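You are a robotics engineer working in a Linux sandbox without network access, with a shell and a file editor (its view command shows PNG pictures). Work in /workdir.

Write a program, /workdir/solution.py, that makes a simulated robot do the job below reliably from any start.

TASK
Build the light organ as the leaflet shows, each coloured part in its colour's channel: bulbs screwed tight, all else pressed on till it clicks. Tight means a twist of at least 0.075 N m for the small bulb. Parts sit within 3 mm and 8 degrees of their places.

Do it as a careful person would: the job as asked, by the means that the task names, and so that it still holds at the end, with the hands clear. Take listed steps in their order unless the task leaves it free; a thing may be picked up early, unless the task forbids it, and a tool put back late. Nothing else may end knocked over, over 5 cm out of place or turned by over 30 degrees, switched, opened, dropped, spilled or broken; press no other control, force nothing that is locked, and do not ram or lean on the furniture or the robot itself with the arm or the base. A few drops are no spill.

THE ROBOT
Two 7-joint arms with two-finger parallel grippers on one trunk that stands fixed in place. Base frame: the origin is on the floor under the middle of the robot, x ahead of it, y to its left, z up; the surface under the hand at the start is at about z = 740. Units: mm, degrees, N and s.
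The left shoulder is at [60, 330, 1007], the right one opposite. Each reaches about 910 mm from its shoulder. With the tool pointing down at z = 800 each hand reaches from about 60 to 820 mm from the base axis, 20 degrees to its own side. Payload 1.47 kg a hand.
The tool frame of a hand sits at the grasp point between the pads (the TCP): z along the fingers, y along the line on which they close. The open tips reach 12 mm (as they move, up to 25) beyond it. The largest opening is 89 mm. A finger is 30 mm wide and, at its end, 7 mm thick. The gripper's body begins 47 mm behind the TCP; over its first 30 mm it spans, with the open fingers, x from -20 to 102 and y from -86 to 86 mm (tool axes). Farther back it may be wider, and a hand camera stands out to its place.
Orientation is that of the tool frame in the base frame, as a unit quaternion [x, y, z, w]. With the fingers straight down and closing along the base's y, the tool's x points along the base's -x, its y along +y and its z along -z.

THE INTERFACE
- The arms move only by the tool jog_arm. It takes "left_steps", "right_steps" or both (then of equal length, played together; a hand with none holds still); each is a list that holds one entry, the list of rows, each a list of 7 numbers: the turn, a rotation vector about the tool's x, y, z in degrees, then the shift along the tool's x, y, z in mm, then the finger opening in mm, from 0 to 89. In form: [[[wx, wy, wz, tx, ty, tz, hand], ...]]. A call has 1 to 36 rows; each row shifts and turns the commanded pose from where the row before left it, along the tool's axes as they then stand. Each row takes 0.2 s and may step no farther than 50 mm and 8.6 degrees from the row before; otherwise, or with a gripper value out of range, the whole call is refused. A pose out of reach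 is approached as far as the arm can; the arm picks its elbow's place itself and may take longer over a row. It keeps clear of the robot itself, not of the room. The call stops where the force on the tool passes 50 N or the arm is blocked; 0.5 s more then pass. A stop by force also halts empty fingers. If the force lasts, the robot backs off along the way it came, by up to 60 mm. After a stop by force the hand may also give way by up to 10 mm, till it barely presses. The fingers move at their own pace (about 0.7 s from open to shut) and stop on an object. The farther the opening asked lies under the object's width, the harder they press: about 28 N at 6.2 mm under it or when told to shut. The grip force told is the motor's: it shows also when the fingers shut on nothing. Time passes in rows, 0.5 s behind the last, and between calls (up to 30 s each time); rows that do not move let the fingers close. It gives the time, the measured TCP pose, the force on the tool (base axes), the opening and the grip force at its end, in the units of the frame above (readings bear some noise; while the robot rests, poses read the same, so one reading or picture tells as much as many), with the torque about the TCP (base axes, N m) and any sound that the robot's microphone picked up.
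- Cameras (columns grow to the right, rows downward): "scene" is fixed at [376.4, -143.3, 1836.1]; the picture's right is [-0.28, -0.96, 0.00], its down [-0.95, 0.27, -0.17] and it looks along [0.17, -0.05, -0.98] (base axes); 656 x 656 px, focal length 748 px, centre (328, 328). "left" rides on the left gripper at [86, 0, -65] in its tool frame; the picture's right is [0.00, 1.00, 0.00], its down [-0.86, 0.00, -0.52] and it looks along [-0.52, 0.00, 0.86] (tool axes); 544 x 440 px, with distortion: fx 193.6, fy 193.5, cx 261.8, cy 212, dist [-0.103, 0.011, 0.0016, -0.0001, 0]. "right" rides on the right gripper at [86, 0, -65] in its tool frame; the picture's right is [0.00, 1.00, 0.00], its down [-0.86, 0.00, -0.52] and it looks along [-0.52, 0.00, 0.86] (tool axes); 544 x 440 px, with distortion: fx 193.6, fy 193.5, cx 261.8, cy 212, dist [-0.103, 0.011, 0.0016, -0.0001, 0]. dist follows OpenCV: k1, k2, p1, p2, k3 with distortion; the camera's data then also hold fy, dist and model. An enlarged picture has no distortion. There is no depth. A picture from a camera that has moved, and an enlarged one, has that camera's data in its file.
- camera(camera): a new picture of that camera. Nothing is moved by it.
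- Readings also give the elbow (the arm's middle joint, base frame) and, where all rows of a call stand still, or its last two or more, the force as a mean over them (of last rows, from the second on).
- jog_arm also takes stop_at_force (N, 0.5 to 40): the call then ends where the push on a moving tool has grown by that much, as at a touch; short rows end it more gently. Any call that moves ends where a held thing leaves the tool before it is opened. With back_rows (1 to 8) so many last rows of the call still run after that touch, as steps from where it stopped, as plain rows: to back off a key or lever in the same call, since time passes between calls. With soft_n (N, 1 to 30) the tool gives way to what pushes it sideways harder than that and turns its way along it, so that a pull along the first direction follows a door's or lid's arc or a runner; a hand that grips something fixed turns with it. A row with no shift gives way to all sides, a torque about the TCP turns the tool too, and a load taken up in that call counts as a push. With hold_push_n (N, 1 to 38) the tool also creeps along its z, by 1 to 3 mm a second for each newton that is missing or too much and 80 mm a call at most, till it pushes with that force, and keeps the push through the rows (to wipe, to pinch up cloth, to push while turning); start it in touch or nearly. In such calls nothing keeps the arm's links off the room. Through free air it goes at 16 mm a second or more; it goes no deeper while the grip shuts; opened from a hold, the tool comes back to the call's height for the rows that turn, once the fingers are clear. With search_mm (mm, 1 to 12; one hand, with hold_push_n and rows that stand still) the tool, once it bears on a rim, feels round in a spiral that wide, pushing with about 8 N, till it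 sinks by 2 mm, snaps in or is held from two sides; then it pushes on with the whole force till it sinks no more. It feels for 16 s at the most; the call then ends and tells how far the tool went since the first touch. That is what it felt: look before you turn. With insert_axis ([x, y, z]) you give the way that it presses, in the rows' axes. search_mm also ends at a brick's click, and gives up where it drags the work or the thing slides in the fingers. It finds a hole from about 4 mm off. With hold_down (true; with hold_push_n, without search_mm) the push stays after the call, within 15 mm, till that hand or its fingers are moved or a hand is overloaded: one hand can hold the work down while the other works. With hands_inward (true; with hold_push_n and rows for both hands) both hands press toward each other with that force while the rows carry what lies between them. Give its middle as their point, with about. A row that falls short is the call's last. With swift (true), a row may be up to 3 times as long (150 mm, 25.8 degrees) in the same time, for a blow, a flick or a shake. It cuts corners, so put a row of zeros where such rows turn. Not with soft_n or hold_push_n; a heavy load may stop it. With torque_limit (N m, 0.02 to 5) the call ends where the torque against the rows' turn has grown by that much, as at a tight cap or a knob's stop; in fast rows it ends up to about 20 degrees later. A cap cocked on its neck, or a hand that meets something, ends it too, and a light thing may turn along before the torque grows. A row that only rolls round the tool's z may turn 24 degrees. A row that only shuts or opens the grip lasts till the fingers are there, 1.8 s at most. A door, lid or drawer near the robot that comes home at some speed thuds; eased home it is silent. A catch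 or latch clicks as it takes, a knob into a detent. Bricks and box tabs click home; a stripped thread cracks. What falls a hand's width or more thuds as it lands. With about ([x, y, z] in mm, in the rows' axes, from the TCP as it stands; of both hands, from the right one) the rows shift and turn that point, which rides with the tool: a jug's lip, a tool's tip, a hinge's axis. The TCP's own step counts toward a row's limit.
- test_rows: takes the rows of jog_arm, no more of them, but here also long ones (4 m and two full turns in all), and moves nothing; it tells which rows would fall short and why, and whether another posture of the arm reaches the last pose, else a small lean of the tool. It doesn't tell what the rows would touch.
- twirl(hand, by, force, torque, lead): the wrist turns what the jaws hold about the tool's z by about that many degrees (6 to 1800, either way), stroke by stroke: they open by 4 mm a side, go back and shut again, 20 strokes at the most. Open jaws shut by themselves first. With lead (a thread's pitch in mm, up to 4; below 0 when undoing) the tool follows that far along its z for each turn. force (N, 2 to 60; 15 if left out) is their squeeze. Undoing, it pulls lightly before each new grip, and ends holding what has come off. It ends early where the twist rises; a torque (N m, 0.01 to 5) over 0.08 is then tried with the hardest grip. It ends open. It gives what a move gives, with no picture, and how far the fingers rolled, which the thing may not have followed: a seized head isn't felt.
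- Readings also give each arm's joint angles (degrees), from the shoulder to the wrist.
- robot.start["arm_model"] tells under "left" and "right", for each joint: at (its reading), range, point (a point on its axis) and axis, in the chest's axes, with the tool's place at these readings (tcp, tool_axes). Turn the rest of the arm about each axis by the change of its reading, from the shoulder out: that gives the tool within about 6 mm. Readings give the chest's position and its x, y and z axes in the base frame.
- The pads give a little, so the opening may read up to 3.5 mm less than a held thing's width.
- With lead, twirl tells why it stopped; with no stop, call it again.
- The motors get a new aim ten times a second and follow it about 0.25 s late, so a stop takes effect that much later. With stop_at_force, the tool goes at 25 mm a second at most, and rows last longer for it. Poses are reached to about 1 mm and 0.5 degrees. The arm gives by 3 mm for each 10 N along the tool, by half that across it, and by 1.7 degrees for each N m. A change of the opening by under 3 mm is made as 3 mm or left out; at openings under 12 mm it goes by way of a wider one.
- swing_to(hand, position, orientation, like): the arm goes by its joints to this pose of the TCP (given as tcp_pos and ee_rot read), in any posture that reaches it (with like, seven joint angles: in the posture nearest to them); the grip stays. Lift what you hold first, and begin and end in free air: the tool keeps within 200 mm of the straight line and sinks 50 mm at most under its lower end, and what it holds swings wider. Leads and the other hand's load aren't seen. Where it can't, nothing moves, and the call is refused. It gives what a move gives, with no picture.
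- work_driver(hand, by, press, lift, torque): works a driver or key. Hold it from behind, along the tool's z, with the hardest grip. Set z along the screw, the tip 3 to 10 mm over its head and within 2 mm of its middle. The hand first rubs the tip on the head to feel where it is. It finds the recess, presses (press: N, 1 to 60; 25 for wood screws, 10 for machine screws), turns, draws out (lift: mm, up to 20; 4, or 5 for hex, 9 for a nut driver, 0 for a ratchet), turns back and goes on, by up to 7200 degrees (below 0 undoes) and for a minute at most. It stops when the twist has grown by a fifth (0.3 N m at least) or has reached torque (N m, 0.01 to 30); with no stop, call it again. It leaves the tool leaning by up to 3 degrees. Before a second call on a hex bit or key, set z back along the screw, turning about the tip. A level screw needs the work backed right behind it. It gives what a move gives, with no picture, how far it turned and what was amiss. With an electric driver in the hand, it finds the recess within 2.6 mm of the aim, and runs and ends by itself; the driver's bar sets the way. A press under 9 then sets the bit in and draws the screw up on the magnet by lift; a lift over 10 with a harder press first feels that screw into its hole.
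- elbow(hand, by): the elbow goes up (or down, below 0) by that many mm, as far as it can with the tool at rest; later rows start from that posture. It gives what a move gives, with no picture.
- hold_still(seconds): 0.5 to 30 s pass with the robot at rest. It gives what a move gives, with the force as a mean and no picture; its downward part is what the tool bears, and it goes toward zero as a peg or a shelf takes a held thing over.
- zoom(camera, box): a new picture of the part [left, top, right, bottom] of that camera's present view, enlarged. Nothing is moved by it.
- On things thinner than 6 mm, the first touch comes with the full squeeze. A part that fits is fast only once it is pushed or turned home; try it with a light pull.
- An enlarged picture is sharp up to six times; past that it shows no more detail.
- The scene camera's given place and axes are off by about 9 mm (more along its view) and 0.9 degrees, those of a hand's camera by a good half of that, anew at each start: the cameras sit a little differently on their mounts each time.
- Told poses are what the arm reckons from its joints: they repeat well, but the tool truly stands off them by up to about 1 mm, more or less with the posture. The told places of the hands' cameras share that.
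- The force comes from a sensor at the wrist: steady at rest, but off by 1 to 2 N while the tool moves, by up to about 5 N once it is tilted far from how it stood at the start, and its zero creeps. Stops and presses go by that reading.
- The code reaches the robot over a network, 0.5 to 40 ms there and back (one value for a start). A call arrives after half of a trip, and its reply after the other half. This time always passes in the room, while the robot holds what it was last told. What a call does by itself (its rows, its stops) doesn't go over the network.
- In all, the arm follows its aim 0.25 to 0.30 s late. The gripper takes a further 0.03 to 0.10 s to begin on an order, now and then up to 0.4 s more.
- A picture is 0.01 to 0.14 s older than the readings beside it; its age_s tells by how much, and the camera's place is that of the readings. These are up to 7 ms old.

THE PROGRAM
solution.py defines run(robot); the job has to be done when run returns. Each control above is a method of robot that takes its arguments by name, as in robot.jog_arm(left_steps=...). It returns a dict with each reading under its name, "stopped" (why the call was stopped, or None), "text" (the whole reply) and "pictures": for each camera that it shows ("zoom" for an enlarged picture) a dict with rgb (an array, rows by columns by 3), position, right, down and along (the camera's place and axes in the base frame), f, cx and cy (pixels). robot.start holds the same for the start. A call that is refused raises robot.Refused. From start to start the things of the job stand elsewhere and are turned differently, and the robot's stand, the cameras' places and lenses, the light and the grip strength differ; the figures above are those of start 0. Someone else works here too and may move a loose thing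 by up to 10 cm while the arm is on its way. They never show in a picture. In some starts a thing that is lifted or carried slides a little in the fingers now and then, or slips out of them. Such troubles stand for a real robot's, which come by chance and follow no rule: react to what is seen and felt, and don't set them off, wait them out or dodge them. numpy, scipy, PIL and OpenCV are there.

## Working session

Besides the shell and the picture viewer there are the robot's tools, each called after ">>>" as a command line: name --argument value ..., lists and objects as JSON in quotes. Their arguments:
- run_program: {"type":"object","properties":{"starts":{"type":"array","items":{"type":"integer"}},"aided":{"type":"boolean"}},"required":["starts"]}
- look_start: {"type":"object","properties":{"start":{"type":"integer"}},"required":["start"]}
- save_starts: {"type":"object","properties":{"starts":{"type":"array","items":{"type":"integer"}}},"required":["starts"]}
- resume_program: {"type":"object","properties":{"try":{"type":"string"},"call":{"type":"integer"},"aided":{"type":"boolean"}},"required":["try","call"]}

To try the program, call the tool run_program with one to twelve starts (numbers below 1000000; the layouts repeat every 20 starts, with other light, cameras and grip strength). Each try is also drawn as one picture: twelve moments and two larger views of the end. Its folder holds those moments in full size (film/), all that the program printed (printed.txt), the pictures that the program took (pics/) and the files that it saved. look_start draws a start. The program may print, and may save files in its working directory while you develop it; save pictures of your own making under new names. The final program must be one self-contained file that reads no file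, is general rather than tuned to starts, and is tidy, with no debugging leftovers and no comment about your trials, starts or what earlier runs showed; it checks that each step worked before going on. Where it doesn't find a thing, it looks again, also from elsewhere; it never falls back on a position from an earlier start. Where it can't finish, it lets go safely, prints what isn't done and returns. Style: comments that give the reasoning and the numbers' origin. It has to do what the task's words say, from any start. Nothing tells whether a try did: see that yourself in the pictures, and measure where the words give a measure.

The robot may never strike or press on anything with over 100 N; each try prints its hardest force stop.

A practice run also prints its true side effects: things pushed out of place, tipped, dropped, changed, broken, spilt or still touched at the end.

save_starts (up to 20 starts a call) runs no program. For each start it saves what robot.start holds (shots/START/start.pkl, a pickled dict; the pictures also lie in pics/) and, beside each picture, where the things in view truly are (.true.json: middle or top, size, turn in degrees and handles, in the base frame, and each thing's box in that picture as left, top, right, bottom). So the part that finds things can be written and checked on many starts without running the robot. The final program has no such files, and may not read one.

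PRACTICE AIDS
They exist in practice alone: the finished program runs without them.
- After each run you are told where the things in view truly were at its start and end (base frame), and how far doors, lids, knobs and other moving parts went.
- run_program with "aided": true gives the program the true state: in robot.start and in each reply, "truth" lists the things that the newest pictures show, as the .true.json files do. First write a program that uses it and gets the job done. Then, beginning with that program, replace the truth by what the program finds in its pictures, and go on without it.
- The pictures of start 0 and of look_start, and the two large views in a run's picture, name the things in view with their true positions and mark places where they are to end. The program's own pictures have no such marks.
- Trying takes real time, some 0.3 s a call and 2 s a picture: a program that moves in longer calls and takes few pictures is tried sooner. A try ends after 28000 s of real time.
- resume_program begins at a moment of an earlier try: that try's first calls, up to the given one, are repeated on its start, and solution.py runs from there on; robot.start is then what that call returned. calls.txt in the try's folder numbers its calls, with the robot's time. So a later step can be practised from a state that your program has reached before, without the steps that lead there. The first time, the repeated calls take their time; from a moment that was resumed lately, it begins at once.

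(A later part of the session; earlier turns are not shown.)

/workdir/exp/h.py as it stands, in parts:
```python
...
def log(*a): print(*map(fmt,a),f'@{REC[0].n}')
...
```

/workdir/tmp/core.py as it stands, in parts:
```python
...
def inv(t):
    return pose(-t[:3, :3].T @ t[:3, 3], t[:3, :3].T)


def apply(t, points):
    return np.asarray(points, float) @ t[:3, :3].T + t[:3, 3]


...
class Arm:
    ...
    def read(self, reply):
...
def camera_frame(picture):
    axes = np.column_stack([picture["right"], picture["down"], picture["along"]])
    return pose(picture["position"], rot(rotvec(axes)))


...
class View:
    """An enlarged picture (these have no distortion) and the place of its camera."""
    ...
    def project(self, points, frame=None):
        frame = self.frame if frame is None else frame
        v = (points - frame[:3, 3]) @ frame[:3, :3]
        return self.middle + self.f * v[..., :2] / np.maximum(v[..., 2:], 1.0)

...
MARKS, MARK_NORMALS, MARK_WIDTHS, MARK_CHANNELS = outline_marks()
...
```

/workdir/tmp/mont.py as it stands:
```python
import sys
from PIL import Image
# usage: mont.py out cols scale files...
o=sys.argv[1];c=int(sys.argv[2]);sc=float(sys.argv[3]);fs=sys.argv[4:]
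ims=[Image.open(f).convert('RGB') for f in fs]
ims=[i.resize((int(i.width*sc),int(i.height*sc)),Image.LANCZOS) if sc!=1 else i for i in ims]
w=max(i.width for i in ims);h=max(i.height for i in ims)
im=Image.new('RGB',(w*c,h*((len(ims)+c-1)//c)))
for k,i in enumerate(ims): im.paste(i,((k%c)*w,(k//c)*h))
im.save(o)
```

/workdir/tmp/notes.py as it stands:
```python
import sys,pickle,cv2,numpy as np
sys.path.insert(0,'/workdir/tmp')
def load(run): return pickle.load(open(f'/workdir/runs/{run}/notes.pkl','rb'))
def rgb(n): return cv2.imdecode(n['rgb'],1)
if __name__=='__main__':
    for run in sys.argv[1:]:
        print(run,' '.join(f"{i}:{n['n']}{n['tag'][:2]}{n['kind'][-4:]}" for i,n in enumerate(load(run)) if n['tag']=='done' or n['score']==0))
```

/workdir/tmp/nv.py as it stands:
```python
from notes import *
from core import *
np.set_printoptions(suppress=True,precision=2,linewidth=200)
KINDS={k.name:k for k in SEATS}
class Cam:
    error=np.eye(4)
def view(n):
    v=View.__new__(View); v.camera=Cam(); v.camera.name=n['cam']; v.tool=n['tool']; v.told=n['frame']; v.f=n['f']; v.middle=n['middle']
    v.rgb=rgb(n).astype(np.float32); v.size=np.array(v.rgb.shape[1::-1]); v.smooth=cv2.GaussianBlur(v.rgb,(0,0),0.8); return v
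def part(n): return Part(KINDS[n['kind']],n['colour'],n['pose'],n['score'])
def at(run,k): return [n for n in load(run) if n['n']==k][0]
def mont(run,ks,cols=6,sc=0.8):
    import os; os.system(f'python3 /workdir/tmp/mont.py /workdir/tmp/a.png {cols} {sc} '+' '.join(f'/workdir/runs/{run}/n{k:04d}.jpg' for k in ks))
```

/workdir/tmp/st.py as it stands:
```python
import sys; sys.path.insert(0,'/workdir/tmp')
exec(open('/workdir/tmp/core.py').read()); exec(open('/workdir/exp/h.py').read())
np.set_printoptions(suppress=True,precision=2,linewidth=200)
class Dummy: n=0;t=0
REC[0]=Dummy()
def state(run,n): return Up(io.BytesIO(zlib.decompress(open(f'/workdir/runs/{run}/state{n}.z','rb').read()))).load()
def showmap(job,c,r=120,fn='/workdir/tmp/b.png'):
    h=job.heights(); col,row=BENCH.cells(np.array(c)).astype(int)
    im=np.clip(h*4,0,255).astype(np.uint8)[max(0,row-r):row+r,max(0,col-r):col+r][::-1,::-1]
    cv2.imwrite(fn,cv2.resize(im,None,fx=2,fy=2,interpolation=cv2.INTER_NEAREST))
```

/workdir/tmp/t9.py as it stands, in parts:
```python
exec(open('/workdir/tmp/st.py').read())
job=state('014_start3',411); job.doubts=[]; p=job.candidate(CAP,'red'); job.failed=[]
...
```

```bash
cd /workdir && awk '/^bulb 0/{f=1} f' runs/015_start6/log.txt | head -90 | cut -c1-130; echo ======; awk '/^bulb 0/{f=1} f' runs/015_start10/log.txt | head -50 | cut -c1-130
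```

```text
bulb 0 t=848.0 @573
  candidates 583,3:0.81 733,-166:0.73 357,-198:0.63 @573
  load l by r 0.96 [0.6 -0.0 -1.9] [0.0 -0.3 0.0] @584
  load r by l 0.74 [-0.3 0.0 0.7] [-0.0 0.8 -0.0] @591
  load r by r 0.44 [0.1 0.1 0.2] [0.0 0.1 -0.0] @592
  board 1 [0.0 0.1 0.1] -0.05 @595
  board 0.92 [0.3 -0.1 0.1] 0.02 @598
  load r by r 0.39 [-1.7 0.2 -0.7] [-0.2 -0.9 -0.0] @599
  AGAIN @599
  load r by l 0.75 [0.8 0.0 0.3] [-0.0 -0.1 -0.0] @602
  load r by r 0.45 [-0.3 0.1 -0.1] [-0.1 -0.1 -0.0] @603
  board 1 [-0.4 -0.1 -0.0] -0.06 @606
  board 0.92 [0.4 0.1 -0.1] 0.06 @609
  load r by r 0.4 [-2.1 0.2 -1.2] [-0.3 -0.9 -0.0] @610
  AGAIN @610
  load r by l 0.75 [-1.0 0.0 -0.1] [-0.0 0.3 -0.0] @613
  load r by r 0.43 [0.1 0.1 0.2] [0.0 0.1 -0.0] @614
  board 1 [-0.1 0.2 -0.0] -0.01 @617
  board 0.92 [0.1 -0.3 0.0] 0.02 @620
  load r by r 0.4 [-1.7 0.3 -0.7] [-0.1 -1.0 -0.0] @621
  AGAIN @621
  SETBACK it does not go into its seat @621
  survey 1 [0.3 0.2 -0.0] @646
bulb 0 t=963.2 @646
  candidates 733,-166:0.72 357,-198:0.63 425,-2:0.59 @646
  fetch right 0 skew 0 play 5 clash 0 @648
  load l by r 0.99 [-1.2 -0.1 -0.6] [-0.0 -0.1 0.0] @669
  load r by l 0.58 [0.5 -0.0 1.6] [-0.0 1.5 0.0] @676
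  load r by r 0.53 [-0.2 0.3 -0.1] [-0.5 0.3 0.0] @677
  board 1 [-0.6 -0.2 -0.1] 0.04 @680
  board 0.93 [0.3 -0.2 0.0] 0.04 @683
  load r by r 0.39 [-2.0 0.2 -1.0] [-0.2 -1.1 0.0] @684
  AGAIN @684
  load r by l 0.59 [-0.4 0.0 0.1] [-0.0 -0.6 0.0] @687
  load r by r 0.52 [-0.0 0.2 0.1] [-0.5 0.5 0.0] @688
  board 1 [-0.1 0.3 0.1] -0.05 @691
  board 0.95 [-0.0 -0.1 -0.2] 0.04 @694
  load r by r 0.39 [-1.9 0.2 -1.0] [-0.3 -1.0 0.0] @695
  AGAIN @695
  load r by l 0.52 [0.7 0.0 -0.8] [-0.0 0.7 0.0] @698
  load r by r 0.52 [-0.1 0.3 0.0] [-0.5 0.3 0.0] @699
  board 1 [0.2 -0.1 -0.2] -0.04 @702
  board 0.92 [-0.3 -0.1 0.0] 0.03 @705
  load r by r 0.36 [-1.9 0.2 -0.8] [-0.4 -1.3 0.0] @706
  AGAIN @706
  SETBACK it does not go into its seat @706
  survey 1 [0.5 0.3 0.0] @731
bulb 0 t=1104.3 @731
  candidates 357,-198:0.63 425,-2:0.58 393,-109:0.37 @731
  load l by r 0.99 [0.1 -0.0 -0.2] [0.0 -0.5 0.0] @740
  load r by l 0.56 [1.0 0.0 -0.5] [-0.0 1.3 0.0] @747
  load r by r 0.53 [0.1 0.2 0.2] [-0.3 0.0 0.0] @748
  board 1 [-0.4 -0.3 0.2] 0.03 @751
  board 0.94 [0.1 0.2 -0.1] 0.01 @754
  load r by r 0.37 [-1.6 0.2 -0.5] [-0.3 -1.1 0.0] @755
  AGAIN @755
  load r by l 0.56 [-0.0 0.0 0.4] [-0.0 0.9 0.0] @758
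  load r by r 0.51 [-0.2 0.3 -0.0] [-0.3 -0.2 0.0] @759
  board 1 [-0.4 -0.1 0.1] -0.02 @762
  board 0.93 [0.2 -0.0 -0.0] 0.02 @765
  load r by r 0.39 [-1.6 0.2 -0.6] [-0.2 -1.1 0.0] @766
  AGAIN @766
  load r by l 0.52 [-0.0 0.0 0.0] [-0.0 -0.2 0.0] @769
  load r by r 0.53 [-0.1 0.3 0.0] [-0.3 -0.2 0.0] @770
  board 1 [-0.0 0.0 -0.1] -0.02 @774
  board 0.93 [0.1 -0.1 0.1] 0.05 @777
  load r by r 0.35 [-0.1 0.3 -0.2] [-0.1 0.6 -0.0] @778
   over [0.3 -0.9] 49.69 [0.0 0.0 0.0] @782
   light [0.3 -0.3] 36.79 [0.2 0.4 5.8] @785
   held False [0.2 -0.5] 36.79 [0.5 0.2 0.2] @788
   twirl 864 the twist at the wrist rose to the torque asked for None @790
   press 0.38 -> 0.38 at 0 False @794
bulb 1 t=1274.4 @796
  candidates 425,-2:0.58 393,-109:0.37 @796
  SETBACK it is not where it was @800
  survey 1 [0.2 0.1 0.0] @819
bulb 1 t=1298.7 @819
  candidates 425,-2:0.43 393,-109:0.37 @819
  SETBACK it is not where it was @821
  survey 1 [0.0 0.0 -0.0] @840
bulb 1 t=1323.2 @840
  candidates 421,-1:0.28 393,-109:0.37 @840
  SETBACK it is not where it was @842
  survey 1 [-0.0 -0.0 -0.0] @861
bulb 1 t=1350.0 @861
  candidates 425,-2:0.28 393,-109:0.22 709,143:0.38 @893
  SETBACK it is not where it was @895
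  survey 1 [0.0 -0.0 -0.0] @914
bulb 1 t=1417.8 @914
  candidates 421,-1:0.28 393,-109:0.22 @946
======
bulb 0 t=756.2 @511
  candidates 598,45:0.79 772,31:0.75 724,-53:0.75 837,205:0.40 @511
  load l by r 0.96 [1.3 0.0 -1.7] [-0.0 -1.4 0.0] @523
  load r by l 0.72 [1.3 0.0 -0.5] [-0.0 0.1 -0.0] @530
  load r by r 0.46 [-0.6 -0.1 -0.3] [0.1 0.1 0.0] @531
  board 1 [-0.7 0.7 -0.8] -0.16 @535
  board 0.73 [0.2 -0.4 -0.7] 0.04 @538
  load r by r 0.41 [-2.5 0.3 -1.8] [-0.1 -0.5 -0.0] @539
  AGAIN @539
  load r by l 0.69 [0.1 0.0 0.4] [-0.0 0.1 -0.0] @543
  load r by r 0.46 [-0.8 -0.1 -0.5] [0.0 -0.0 0.0] @544
  board 1 [-0.1 0.3 -1.0] -0.06 @547
  board 0.73 [0.3 -0.3 -0.5] 0.07 @550
  load r by r 0.4 [-2.6 0.3 -2.0] [-0.1 -0.5 -0.0] @551
  AGAIN @551
  load r by l 0.68 [0.0 0.0 0.3] [-0.0 0.0 -0.0] @554
  load r by r 0.47 [-0.8 -0.1 -0.5] [0.0 -0.1 0.0] @555
  board 0.98 [-0.2 0.5 -0.9] -0.06 @559
  board 0.73 [-0.2 -0.6 -1.0] 0.03 @562
  load r by r 0.34 [-2.6 0.2 -2.2] [0.0 -0.3 -0.0] @563
  AGAIN @563
  SETBACK it does not go into its seat @563
  survey 1 [0.3 -1.3 0.0] @587
bulb 0 t=873.3 @587
  candidates 772,31:0.75 724,-53:0.75 412,-20:0.64 837,205:0.39 @587
  fetch left 20 skew 0 play 5 clash 0 @589
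  load l by r 0.98 [0.6 0.0 0.2] [-0.0 -0.6 0.0] @608
  load r by l 0.69 [-0.1 0.0 0.6] [-0.0 -0.0 -0.0] @615
  load r by r 0.5 [-0.7 0.1 -0.5] [-0.5 0.3 0.0] @616
  board 1 [-0.7 0.6 -0.2] 0.02 @619
  board 0.75 [-0.1 -0.4 -0.2] -0 @622
  load r by r 0.36 [-2.4 0.3 -1.8] [-0.1 -0.4 -0.0] @623
  AGAIN @623
  load r by l 0.6 [0.1 0.0 -0.7] [0.0 0.5 -0.0] @626
  load r by r 0.5 [-0.5 0.2 -0.4] [-0.5 0.2 0.0] @627
  board 0.99 [-0.1 0.4 -0.1] 0.01 @630
  board 0.77 [-0.1 -0.4 -0.0] -0.03 @633
  load r by r 0.37 [-2.1 0.2 -1.4] [0.0 -0.5 -0.0] @634
  AGAIN @634
  load r by l 0.66 [-0.5 0.0 0.1] [-0.0 -0.1 -0.0] @637
  load r by r 0.51 [-0.3 0.2 -0.2] [-0.5 0.1 0.0] @638
  board 0.99 [-0.0 0.3 -0.3] 0.02 @642
  board 0.77 [0.1 -0.3 -0.2] 0.03 @645
  load r by r 0.4 [-1.9 0.4 -1.3] [-0.1 -0.3 -0.0] @646
  AGAIN @646
  SETBACK it does not go into its seat @646
  survey 1 [-0.1 -0.9 0.0] @670
bulb 0 t=1000.2 @670
  candidates 724,-53:0.74 412,-20:0.64 449,69:0.43 837,205:0.39 @670
  fetch left 20 skew 0 play 5 clash 0 @672
```

```bash
cd /workdir && for s in 7 12 4; do echo == $s; awk '/^dome 1/{f=1} f' runs/015_start$s/log.txt | grep -E "board|dome|SETB" | head -14 | cut -c1-130; done; grep -B3 "fell short" runs/015_start3/log.txt
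```

```text
== 7
dome 1 t=1704.5 @996
  board 0.98 [0.1 0.6 0.5] 0.04 @1034
  board 0.69 [-0.1 -0.2 0.4] -0.05 @1037
dome 2 t=1807.4 @1056
  board 0.4 [0.2 0.9 0.2] -0.09 @1094
  board 0.13 [0.5 0.6 0.1] -0.47 @1096
  SETBACK the base is not where it was @1096
dome 2 t=1918.6 @1120
  board 0.4 [-0.0 1.1 -0.2] 0.03 @1135
  board 0.12 [0.6 0.5 -0.1] -0.43 @1137
  SETBACK the base is not where it was @1137
dome 2 t=1981.2 @1161
  board 0.4 [0.1 1.4 -0.3] -0 @1176
  board 0.14 [0.3 0.5 -0.2] -0.48 @1178
== 12
dome 1 t=1673.5 @986
  board 0.92 [0.9 -0.5 0.1] -0.14 @1022
  board 0.45 [-0.2 0.1 -0.0] 0.02 @1025
dome 2 t=1772.6 @1043
  board 0.4 [0.2 0.4 -0.0] -0.02 @1081
  board 0.09 [-0.2 0.0 -0.1] -0.14 @1083
  SETBACK the base is not where it was @1083
dome 2 t=1880.4 @1108
  board 0.4 [-0.3 0.8 -0.2] -0.01 @1121
  board 0.08 [-0.3 0.6 -0.0] -0.17 @1123
  SETBACK the base is not where it was @1123
dome 2 t=1940.0 @1146
  board 0.4 [-0.4 1.2 -0.2] 0 @1159
  board 0.09 [-0.5 0.7 0.0] -0.07 @1161
== 4
dome 1 t=1615.3 @923
  board 0.92 [0.2 0.1 0.9] -0.01 @961
  board 0.83 [-0.2 0.2 0.7] -0.04 @964
dome 2 t=1721.8 @989
  board 0.4 [0.4 0.5 0.4] 0.11 @1023
  board 0.24 [0.4 -0.0 0.5] 0.69 @1025
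  SETBACK the base is not where it was @1025
dome 2 t=1823.9 @1050
  board 0.5 [0.5 0.4 1.1] -0 @1063
  board 0.88 [-0.1 0.0 1.0] 0.03 @1066
  marks [([1, 1, 0], 0.09), ([0, 0, 1], 1.06)] @371
  load r by l 0.98 [2.4 0.0 -1.4] [0.0 0.6 -0.0] @380
  load r by r 0.92 [0.4 -0.0 0.9] [-0.0 -0.1 0.0] @381
  SETBACK the right arm fell short by 50 mm: None @386
```

```bash
cd /workdir/tmp && cat > t13.py <<'E'
from nv import *
import os,glob,json
fs=[f'/workdir/runs/015_start6/n{k:04d}.jpg' for k in (591,592,599,800,821,842)]+[f'/workdir/runs/015_start10/n{k:04d}.jpg' for k in (530,531,539,725,747,768)]
os.system('python3 mont.py a.png 6 0.9 '+' '.join(fs))
E
python3 t13.py; ls ../runs/015_start7/pics | awk -F_ '$1>1090 && $1<1100'; ls ../runs/015_start7/pics | tail -3;  ls ../runs/015_start7/pics | wc -l; sed -n 1093,1097p ../runs/015_start7/calls.txt | cut -c1-200
```

```text
1093_zoom.json
1093_zoom.png
1094_zoom.json
1094_zoom.png
1099_zoom.json
1099_zoom.png
979_zoom.png
980_zoom.json
980_zoom.png
556
1093 1884.5 s jog_arm
1094 1884.5 s zoom
1095 1887.2 s jog_arm
1096 1887.2 s zoom
1097 1889.3 s jog_arm
```

View /workdir/tmp/a.png

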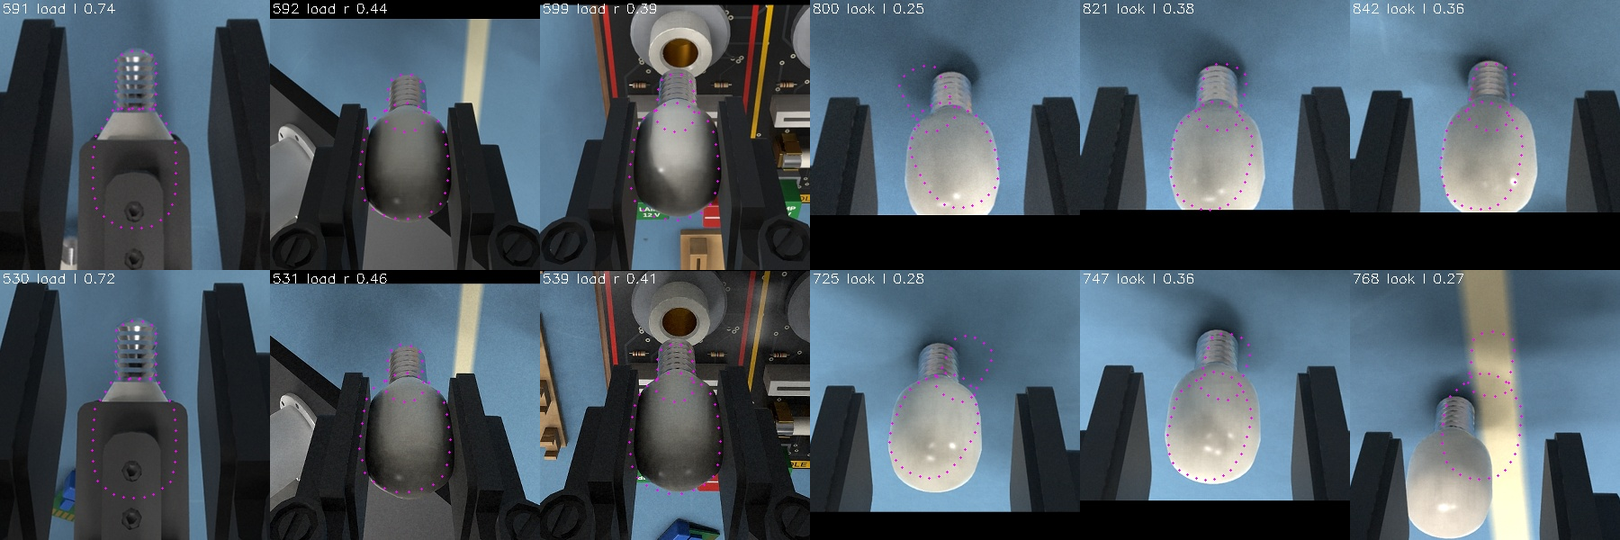

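```bash
cd /workdir/tmp && cat > t14.py <<'E'
exec(open('/workdir/tmp/st.py').read())
import json
job=state('015_start7',1056)
def V(run,n,cam):
    f=f'/workdir/runs/{run}/pics/{n:03d}_zoom.png'
    d=json.load(open(f.replace('.png','.json'))); d['rgb']=cv2.imread(f)[...,::-1].copy(); return View(d,cam,camera_frame(d)@inv(cam.mount))
ims=[]
import glob
print([x.split('/')[-1] for x in sorted(glob.glob('/workdir/runs/015_start7/pics/10[89]*png'))])
for n in (1093,1094):
    v=V('015_start7',n,job.cameras[job.right]); im=np.clip(v.rgb,0,255).astype(np.uint8).copy()
    for p in v.project(apply(job.board,MARKS)): cv2.circle(im,tuple(int(x) for x in p),1,(0,255,0),-1)
    ims.append(cv2.resize(im,(600,int(600*im.shape[0]/im.shape[1]))))
h=max(i.shape[0] for i in ims)
cv2.imwrite('a.png',np.hstack([np.pad(i,((0,h-i.shape[0]),(0,0),(0,0))) for i in ims])[...,::-1])
E
python3 t14.py; cd ..; grep -B9 -A12 "AGAIN" runs/015_start7/log.txt | cut -c1-110; grep -B6 -A12 "AGAIN" runs/015_start13/log.txt | cut -c1-110
```

```text
['1086_zoom.png', '1093_zoom.png', '1094_zoom.png', '1099_zoom.png']
filter card 0 t=1306.3 @732
  candidates 354,-438:0.80 @732
  fetch right 0 skew 0 play 5 clash 0 @734
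  load l by r 0.99 [1.0 -0.0 0.0] [0.1 -0.2 0.0] @757
  load r by l 0.9 [-0.2 0.1 -0.5] [0.1 0.2 -0.0] @764
  load r by r 0.83 [0.9 -0.2 0.9] [-0.4 -1.1 -0.6] @765
  board 0.95 [1.3 -0.4 0.3] -0.21 @769
  board 0.92 [-0.2 -0.1 0.5] 0 @772
  load r by r 0.75 [3.8 -0.3 4.3] [0.0 0.4 -0.6] @773
  AGAIN @773
  load r by l 0.81 [-0.4 0.5 5.9] [0.6 -0.7 -0.0] @776
  load r by r 0.83 [0.9 -0.3 0.8] [-0.4 -1.1 -0.7] @777
  board 0.97 [0.4 -0.0 0.4] 0.03 @780
  board 0.92 [-0.4 0.1 0.4] -0.03 @783
  load r by r 0.83 [1.0 -0.3 1.2] [-0.3 -0.6 -0.7] @784
   over [-1.7 -0.3] 37.02 [0.0 0.0 0.0] @786
   light [-1.5 -1.2] 31.03 [-0.2 0.4 6.3] @792
   held False [-1.8 -1.3] 28.43 [-1.7 0.1 5.1] @801
   press 4.17 -> -0.33 at 22 True @815
filter card 1 t=1439.8 @820
  candidates 462,-210:0.74 @820
  load l by r 0.97 [1.7 -0.0 0.4] [0.2 0.3 0.0] @833
  load l by r 1 [0.0 -0.0 0.3] [0.2 0.3 0.0] @833
  load r by l 0.89 [-0.6 0.1 -1.0] [-0.0 0.5 -0.0] @840
  load r by r 0.79 [0.7 -0.5 0.7] [-0.2 -1.0 -0.9] @841
  board 0.91 [-0.1 -0.3 -0.2] -0.02 @844
  board 0.39 [-0.1 0.1 -0.1] -0.02 @848
  load r by r 0.75 [3.8 -0.6 4.5] [0.3 1.2 -1.0] @849
  AGAIN @849
  load r by l 0.71 [-0.3 0.4 6.0] [0.3 0.3 -0.1] @853
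  load r by r 0.86 [1.0 -0.6 0.8] [-0.2 -1.1 -1.3] @854
  board 0.88 [-0.0 0.1 -0.3] 0.02 @858
  board 0.55 [-0.1 -0.1 -0.3] 0.01 @861
  load r by r 0.86 [1.2 -0.5 1.5] [-0.1 -0.4 -1.1] @862
   over [-1.2 0.0] 37.3 [0.0 0.0 0.0] @863
   light [-1.6 1.0] 29.5 [0.0 -0.3 6.5] @870
   held True [-1.7 1.0] 24.2 [-0.7 -1.9 1.3] @876
   press 1.32 -> 1.32 at 0 True @881
dome 0 t=1571.2 @883
  candidates 816,-577:0.96 @883
  fetch right 20 skew 0 play 5 clash 0 @886
```

View /workdir/tmp/a.png

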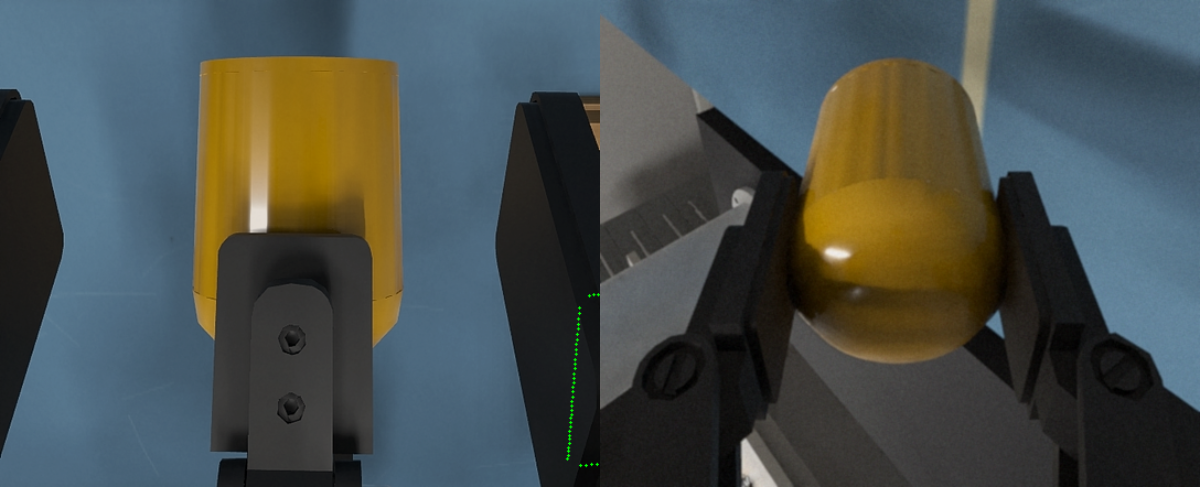

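```bash
cd /workdir/tmp && cat >> st.py <<'E'
import json,glob
def picfile(run,call):
    z=[int(l.split()[0]) for l in open(f'/workdir/runs/{run}/calls.txt') if l.split() and l.split()[-1]=='zoom']
    fs=sorted(glob.glob(f'/workdir/runs/{run}/pics/*_zoom.png'),key=lambda f:int(f.split('/')[-1].split('_')[0]))
    return fs[z.index(call)]
def V(run,call,cam):
    f=picfile(run,call); d=json.load(open(f.replace('.png','.json'))); d['rgb']=cv2.imread(f)[...,::-1].copy()
    return View(d,cam,None if cam.arm is None else camera_frame(d)@inv(cam.mount))
def row(ims,fn='/workdir/tmp/a.png',w=600):
    ims=[cv2.resize(np.clip(im,0,255).astype(np.uint8),(w,int(w*im.shape[0]/im.shape[1])),interpolation=cv2.INTER_AREA) for im in ims]; h=max(i.shape[0] for i in ims)
    cv2.imwrite(fn,np.hstack([np.pad(i,((0,h-i.shape[0]),(0,0),(0,0))) for i in ims])[...,::-1])
E
cat > t14.py <<'E'
exec(open('/workdir/tmp/st.py').read())
job=state('015_start7',1056); ims=[]
for n in (1094,1096):
    v=V('015_start7',n,job.cameras[job.right]); im=np.clip(v.rgb,0,255).astype(np.uint8).copy()
    for p in v.project(apply(job.board,MARKS)): cv2.circle(im,tuple(int(x) for x in p),1,(0,255,0),-1)
    ims.append(im)
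row(ims)
E
python3 t14.py; cd ..; grep -B32 "AGAIN" runs/015_start12/log.txt | grep -v over | cut -c1-110; grep -A6 -B6 "left the tool;.*@" runs/015_start{1,8}/log.txt | cut -d: -f2- | cut -c1-120 | sed 's/runs.015_start..log.txt-//'
```

```text
  board 0.82 [0.1 0.1 0.0] 0.02 @99
  load r by r 0.7 [0.6 -0.3 0.6] [0.0 0.0 -0.1] @100
   light [0.7 -0.4] 16.59 [1.8 -0.7 5.8] @108
   held False [0.7 -0.5] 16.59 [2.6 -0.2 -0.7] @111
   press 5.39 -> 2.09 at 7.5 True @119
fuse 2 t=173.5 @124
  candidates 476,-75:0.54 649,154:0.35 @124
  fetch left 0 skew 0 play 5 clash 0 @128
  board 0.8 [0.0 0.5 -0.1] -0.03 @147
  board 0.74 [-0.3 -0.2 -0.1] -0.03 @151
  load r by r 0.62 [0.9 -0.1 0.9] [0.1 -0.0 -0.2] @152
   light [-0.2 -0.9] 17.49 [-0.5 0.4 6.0] @155
   end 2.96 @155
   light [-0.4 -0.8] 17.19 [0.3 0.2 7.4] @162
   end 2.85 @162
   light [-1.5 -0.7] 20.29 [-1.4 0.1 6.1] @168
   end -18.57 @168
   light [-0.6 -0.3] 17.29 [0.4 -0.5 7.4] @175
   end 5.82 @175
   light [-1.4 -0.7] 20.09 [-1.7 -0.8 8.9] @183
   end -18.05 @183
   light [-0.6 -0.8] 19.69 [-3.4 -0.7 10.5] @188
   end -12.19 @188
   light [0.1 -0.4] 17.29 [0.3 -0.4 7.3] @194
  AGAIN @197
   twirl 873 the twist at the wrist rose to the torque asked for None @671
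   press -1.12 -> -1.12 at 0 False @675
filter card 0 t=1214.4 @677
0.82 @677
  fetch right 0 skew 0 play 5 clash 0 @679
 the held thing left the tool; the commanded pose is now the measured one
  SETBACK the left arm fell short by 165 mm: stopped in row 4 (left hand): the held thing left the tool; the commanded p
  survey 1 [0.6 -0.7 0.0] @722
filter card 0 t=1286.0 @722
0.69 @722
  load l by r 0.91 [-0.8 -0.0 1.4] [0.1 2.2 0.0] @732
  load r by l 0.89 [-0.1 0.1 0.4] [-0.0 -0.1 -0.0] @739
  load r by r 0.71 [0.3 -0.3 0.3] [-0.6 -0.4 -0.4] @740
--
   held False [0.7 -2.5] 29.1 [1.3 2.2 2.7] @772
   press 5.59 -> 0.29 at 22.2 True @785
filter card 2 t=1397.6 @790
0.94 @790
  fetch right 10 skew 0 play 5 clash 0 @792
 the held thing left the tool; the commanded pose is now the measured one
  SETBACK the left arm fell short by 1 mm: stopped in row 4 (left hand): the held thing left the tool; the commanded pos
  survey 1 [-0.7 0.3 -0.0] @830
filter card 2 t=1462.2 @830
0.64 @830
  load l by r 1 [0.2 -0.0 -0.3] [0.0 -0.4 0.0] @840
  load r by l 0.89 [0.9 0.1 -1.3] [0.1 0.3 -0.0] @847
  load r by r 0.81 [0.1 -0.1 0.4] [0.0 0.3 -0.1] @848
```

View /workdir/tmp/a.png

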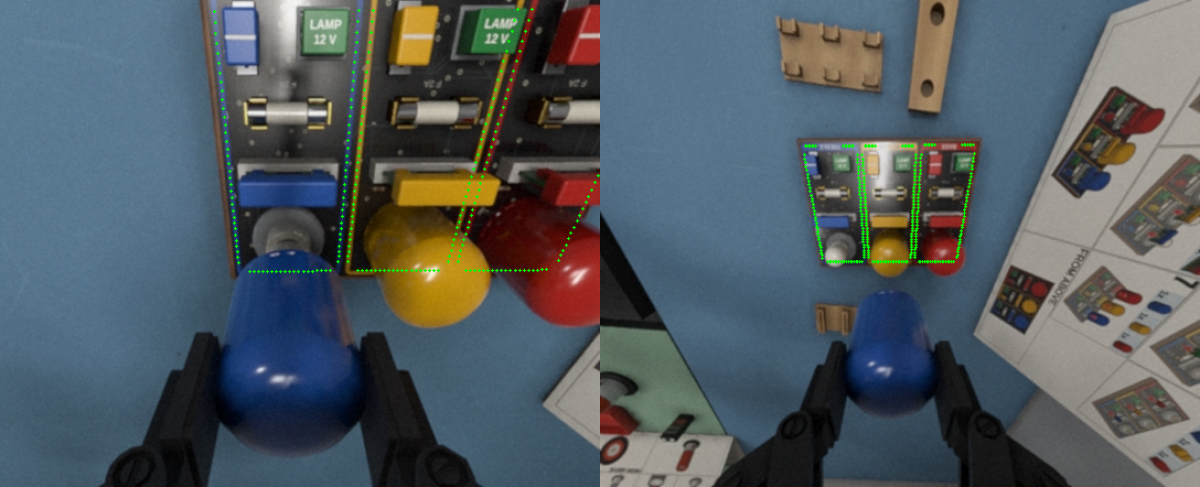

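```bash
cd /workdir && cat > tmp/stat.py <<'E'
import re,sys,glob,numpy as np,collections
np.set_printoptions(precision=1,suppress=True,linewidth=200)
allh=collections.defaultdict(list)
for d in sorted(glob.glob(f'/workdir/runs/{sys.argv[1]}_start*'),key=lambda s:int(s.split('start')[-1])):
    L=open(d+'/log.txt').read().split('\n'); z=float(re.search(r'board \[\S+ \S+ (\S+)\]',' '.join(L))[1]); kind=None
    P=collections.defaultdict(list); F=[]; ns=0; res=[]; M=collections.defaultdict(list); last=None
    for l in L:
        m=re.match(r'([a-z ]+) \d t=',l)
        if m: kind=m[1][:2]
        m=re.match(r'\s+press (\S+) -> (\S+) at (\S+)',l)
        if m: P[kind].append(float(m[2])); F.append(float(m[3]))
        ns+=l.strip().startswith('search')
        m=re.match(r'\s+(light|search) \[.*?\] (\S+)',l)
        if m: last=float(m[2])
        if l.strip().startswith('held'): M[kind].append(last)
    pm={k:np.mean(v) for k,v in P.items()}; off=np.mean(list(pm.values()))
    for k in M: allh[k]+= [x-off for x in M[k]]
    for k in P: allh['top '+k]+=[x-off for x in P[k]]
    print(d.split('start')[-1].rjust(3),'z',z,'top',np.array(list(pm.values())),f'mean {off:.1f} => {z+off:.1f}','searches',ns,'maxF',max(F),'ends',sum('   end' in l for l in L))
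for k,v in allh.items(): print(k,np.percentile(v,[0,10,50,90,100]))
E
python3 tmp/stat.py 015
```

```text
  0 z 762.1 top [-0.1 -0.5 -0.5  0.1  0.1 -0.1] mean -0.1 => 762.0 searches 0 maxF 30.4 ends 2
  1 z 761.5 top [ 1.3  0.6  0.9 -1.   0.5 -1.2] mean 0.2 => 761.7 searches 2 maxF 28.5 ends 1
  3 z 761.8 top [ 0.3 -0.  -0.1  0.7  0.2 -0.4] mean 0.1 => 761.9 searches 0 maxF 31.2 ends 1
  4 z 762.0 top [-0.1 -0.9 -0.4  0.1 -0.7 -0.2] mean -0.4 => 761.6 searches 0 maxF 33.1 ends 0
  5 z 762.4 top [ 0.2 -0.2  0.1  0.4 -0.5 -0.3] mean -0.0 => 762.4 searches 0 maxF 32.6 ends 1
  6 z 761.9 top [ 0.1  0.1 -0.1  0.4  0.3  0.1] mean 0.2 => 762.1 searches 1 maxF 28.5 ends 0
  7 z 762.2 top [-0.5 -0.4 -0.5  0.1 -0.2 -0.2] mean -0.3 => 761.9 searches 0 maxF 29.1 ends 1
  8 z 761.9 top [0.5 0.3 0.2 0.8 0.8 0.5] mean 0.5 => 762.4 searches 1 maxF 29.8 ends 0
  9 z 762.4 top [-0.6 -1.  -0.9 -0.5 -0.8 -0.9] mean -0.8 => 761.6 searches 0 maxF 27.4 ends 1
 10 z 762.6 top [-0.  -0.6 -0.5 -0.  -0.3 -0.7] mean -0.3 => 762.3 searches 0 maxF 31.2 ends 2
 12 z 760.9 top [1.5 0.9 1.5 1.5 1.4 1.1] mean 1.3 => 762.2 searches 2 maxF 25.0 ends 6
 13 z 761.2 top [0.6 0.6 0.7 1.1 1.  0.9] mean 0.8 => 762.0 searches 0 maxF 34.4 ends 2
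fu [14.2 15.  15.5 16.2 17.5]
re [ 9.7 10.3 11.7 12.7 13.7]
fa [17.7 18.2 19.3 20.4 20.9]
bu [35.1 35.4 36.3 37.5 37.8]
fi [27.3 28.8 30.3 31.2 31.6]
do [33.1 33.2 33.9 34.7 35.6]
top fu [-0.6 -0.3  0.1  0.8  1.7]
top re [-0.7 -0.4 -0.2  0.   0.5]
top fa [-0.5 -0.4 -0.1  0.5  0.9]
top bu [-1.3 -0.1  0.3  0.6  0.9]
top fi [-2.1 -0.4  0.   0.5  1.8]
top do [-1.6 -0.7 -0.1  0.1  0.5]
```

```bash
cd /workdir && cat > tmp/stat2.py <<'E'
import re,sys,glob,numpy as np
for d in sorted(glob.glob(f'/workdir/runs/{sys.argv[1]}_start*'),key=lambda s:int(s.split('start')[-1])):
    T=open(d+'/log.txt').read(); z=float(re.search(r'board \[\S+ \S+ (\S+)\]',T)[1]); o=[]
    for l in T[:T.index('relay 0')].split('\n'):
        m=re.match(r'\s+light \[(\S+) .*?\] (\S+)',l)
        if m: o.append(f'{float(m[2])+z-762:.1f}')
        m=re.match(r'\s+end (\S+)',l)
        if m: o.append(f'({float(m[1]):.0f})')
        m=re.match(r'\s+press (\S+) -> (\S+) at (\S+)',l)
        if m: o.append(f'[{float(m[1])+z-762:.1f}>{float(m[2])+z-762:.1f}] |')
    print(d.split('start')[-1].rjust(3),*o)
E
python3 tmp/stat2.py 015; grep -B12 "fell short" runs/015_start3/log.txt | cut -c1-100; sed -n 381,392p runs/015_start3/calls.txt
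```

```text
  0 15.0 [4.3>-0.1] | 18.0 (12) 17.9 (8) 15.0 [4.0>-0.0] | 14.8 [4.0>0.2] |
  1 15.6 [5.1>0.4] | 17.4 (25) 15.3 [5.0>0.6] | 15.8 [5.0>1.4] |
  3 15.4 [4.2>-0.0] | 15.3 [4.6>-0.2] | 18.0 (33) 15.6 [4.4>0.5] |
  4 15.9 [4.0>0.0] | 16.7 [4.2>-0.6] | 16.2 [4.3>0.1] |
  5 17.7 (-20) 16.0 [5.2>0.4] | 14.9 [4.6>0.9] | 15.4 [5.3>0.6] |
  6 15.3 [4.4>0.2] | 15.8 [4.9>-0.0] | 15.5 [4.7>-0.1] |
  7 18.0 (5) 15.2 [3.9>-0.6] | 15.5 [4.1>-0.7] | 15.1 [3.9>0.4] |
  8 15.8 [4.9>0.3] | 16.4 [5.3>0.3] | 14.6 [3.8>0.6] |
  9 17.6 (-23) 14.7 [3.5>0.4] | 15.3 [3.7>-0.2] | 17.2 [4.2>-0.7] |
 10 18.1 (-14) 18.1 (-20) 16.0 [5.0>1.1] | 15.7 [4.8>0.4] | 15.2 [4.5>0.3] |
 12 15.4 [4.5>0.5] | 15.5 [4.3>1.0] | 16.4 (3) 16.1 (3) 19.2 (-19) 16.2 (6) 19.0 (-18) 18.6 (-12) 16.2 15.4 [3.9>-0.3] |
 13 18.1 (16) 17.9 (16) 15.7 [4.7>-0.3] | 15.9 [5.1>-0.1] | 15.9 [5.0>-0.2] |
  board 0.92 [-0.2 0.1 0.2] 0.04 @326
  load r by r 0.95 [0.7 0.0 0.9] [-0.1 -0.0 0.1] @327
   over [-1.6 0.6] 21.64 [0.0 0.0 0.0] @328
   light [-1.8 0.9] 12.75 [0.7 0.4 5.9] @331
   held False [-1.7 1.0] 12.84 [-0.4 0.2 2.4] @340
   press 1.16 -> 0.06 at 26.6 True @352
fader cap 0 t=523.4 @357
  candidates 870,-505:0.89 @357
  fetch right 50 skew -20 play 5 clash 0 @359
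  marks [([1, 1, 0], 0.09), ([0, 0, 1], 1.06)] @371
  load r by l 0.98 [2.4 0.0 -1.4] [0.0 0.6 -0.0] @380
  load r by r 0.92 [0.4 -0.0 0.9] [-0.0 -0.1 0.0] @381
  SETBACK the right arm fell short by 50 mm: None @386
381 568.4 s zoom
382 572.0 s jog_arm
383 575.0 s jog_arm
384 575.8 s jog_arm
385 576.5 s jog_arm
386 577.2 s jog_arm
387 578.5 s jog_arm
388 579.9 s jog_arm
389 581.0 s jog_arm
390 582.5 s jog_arm
391 584.2 s jog_arm
392 586.8 s jog_arm
```

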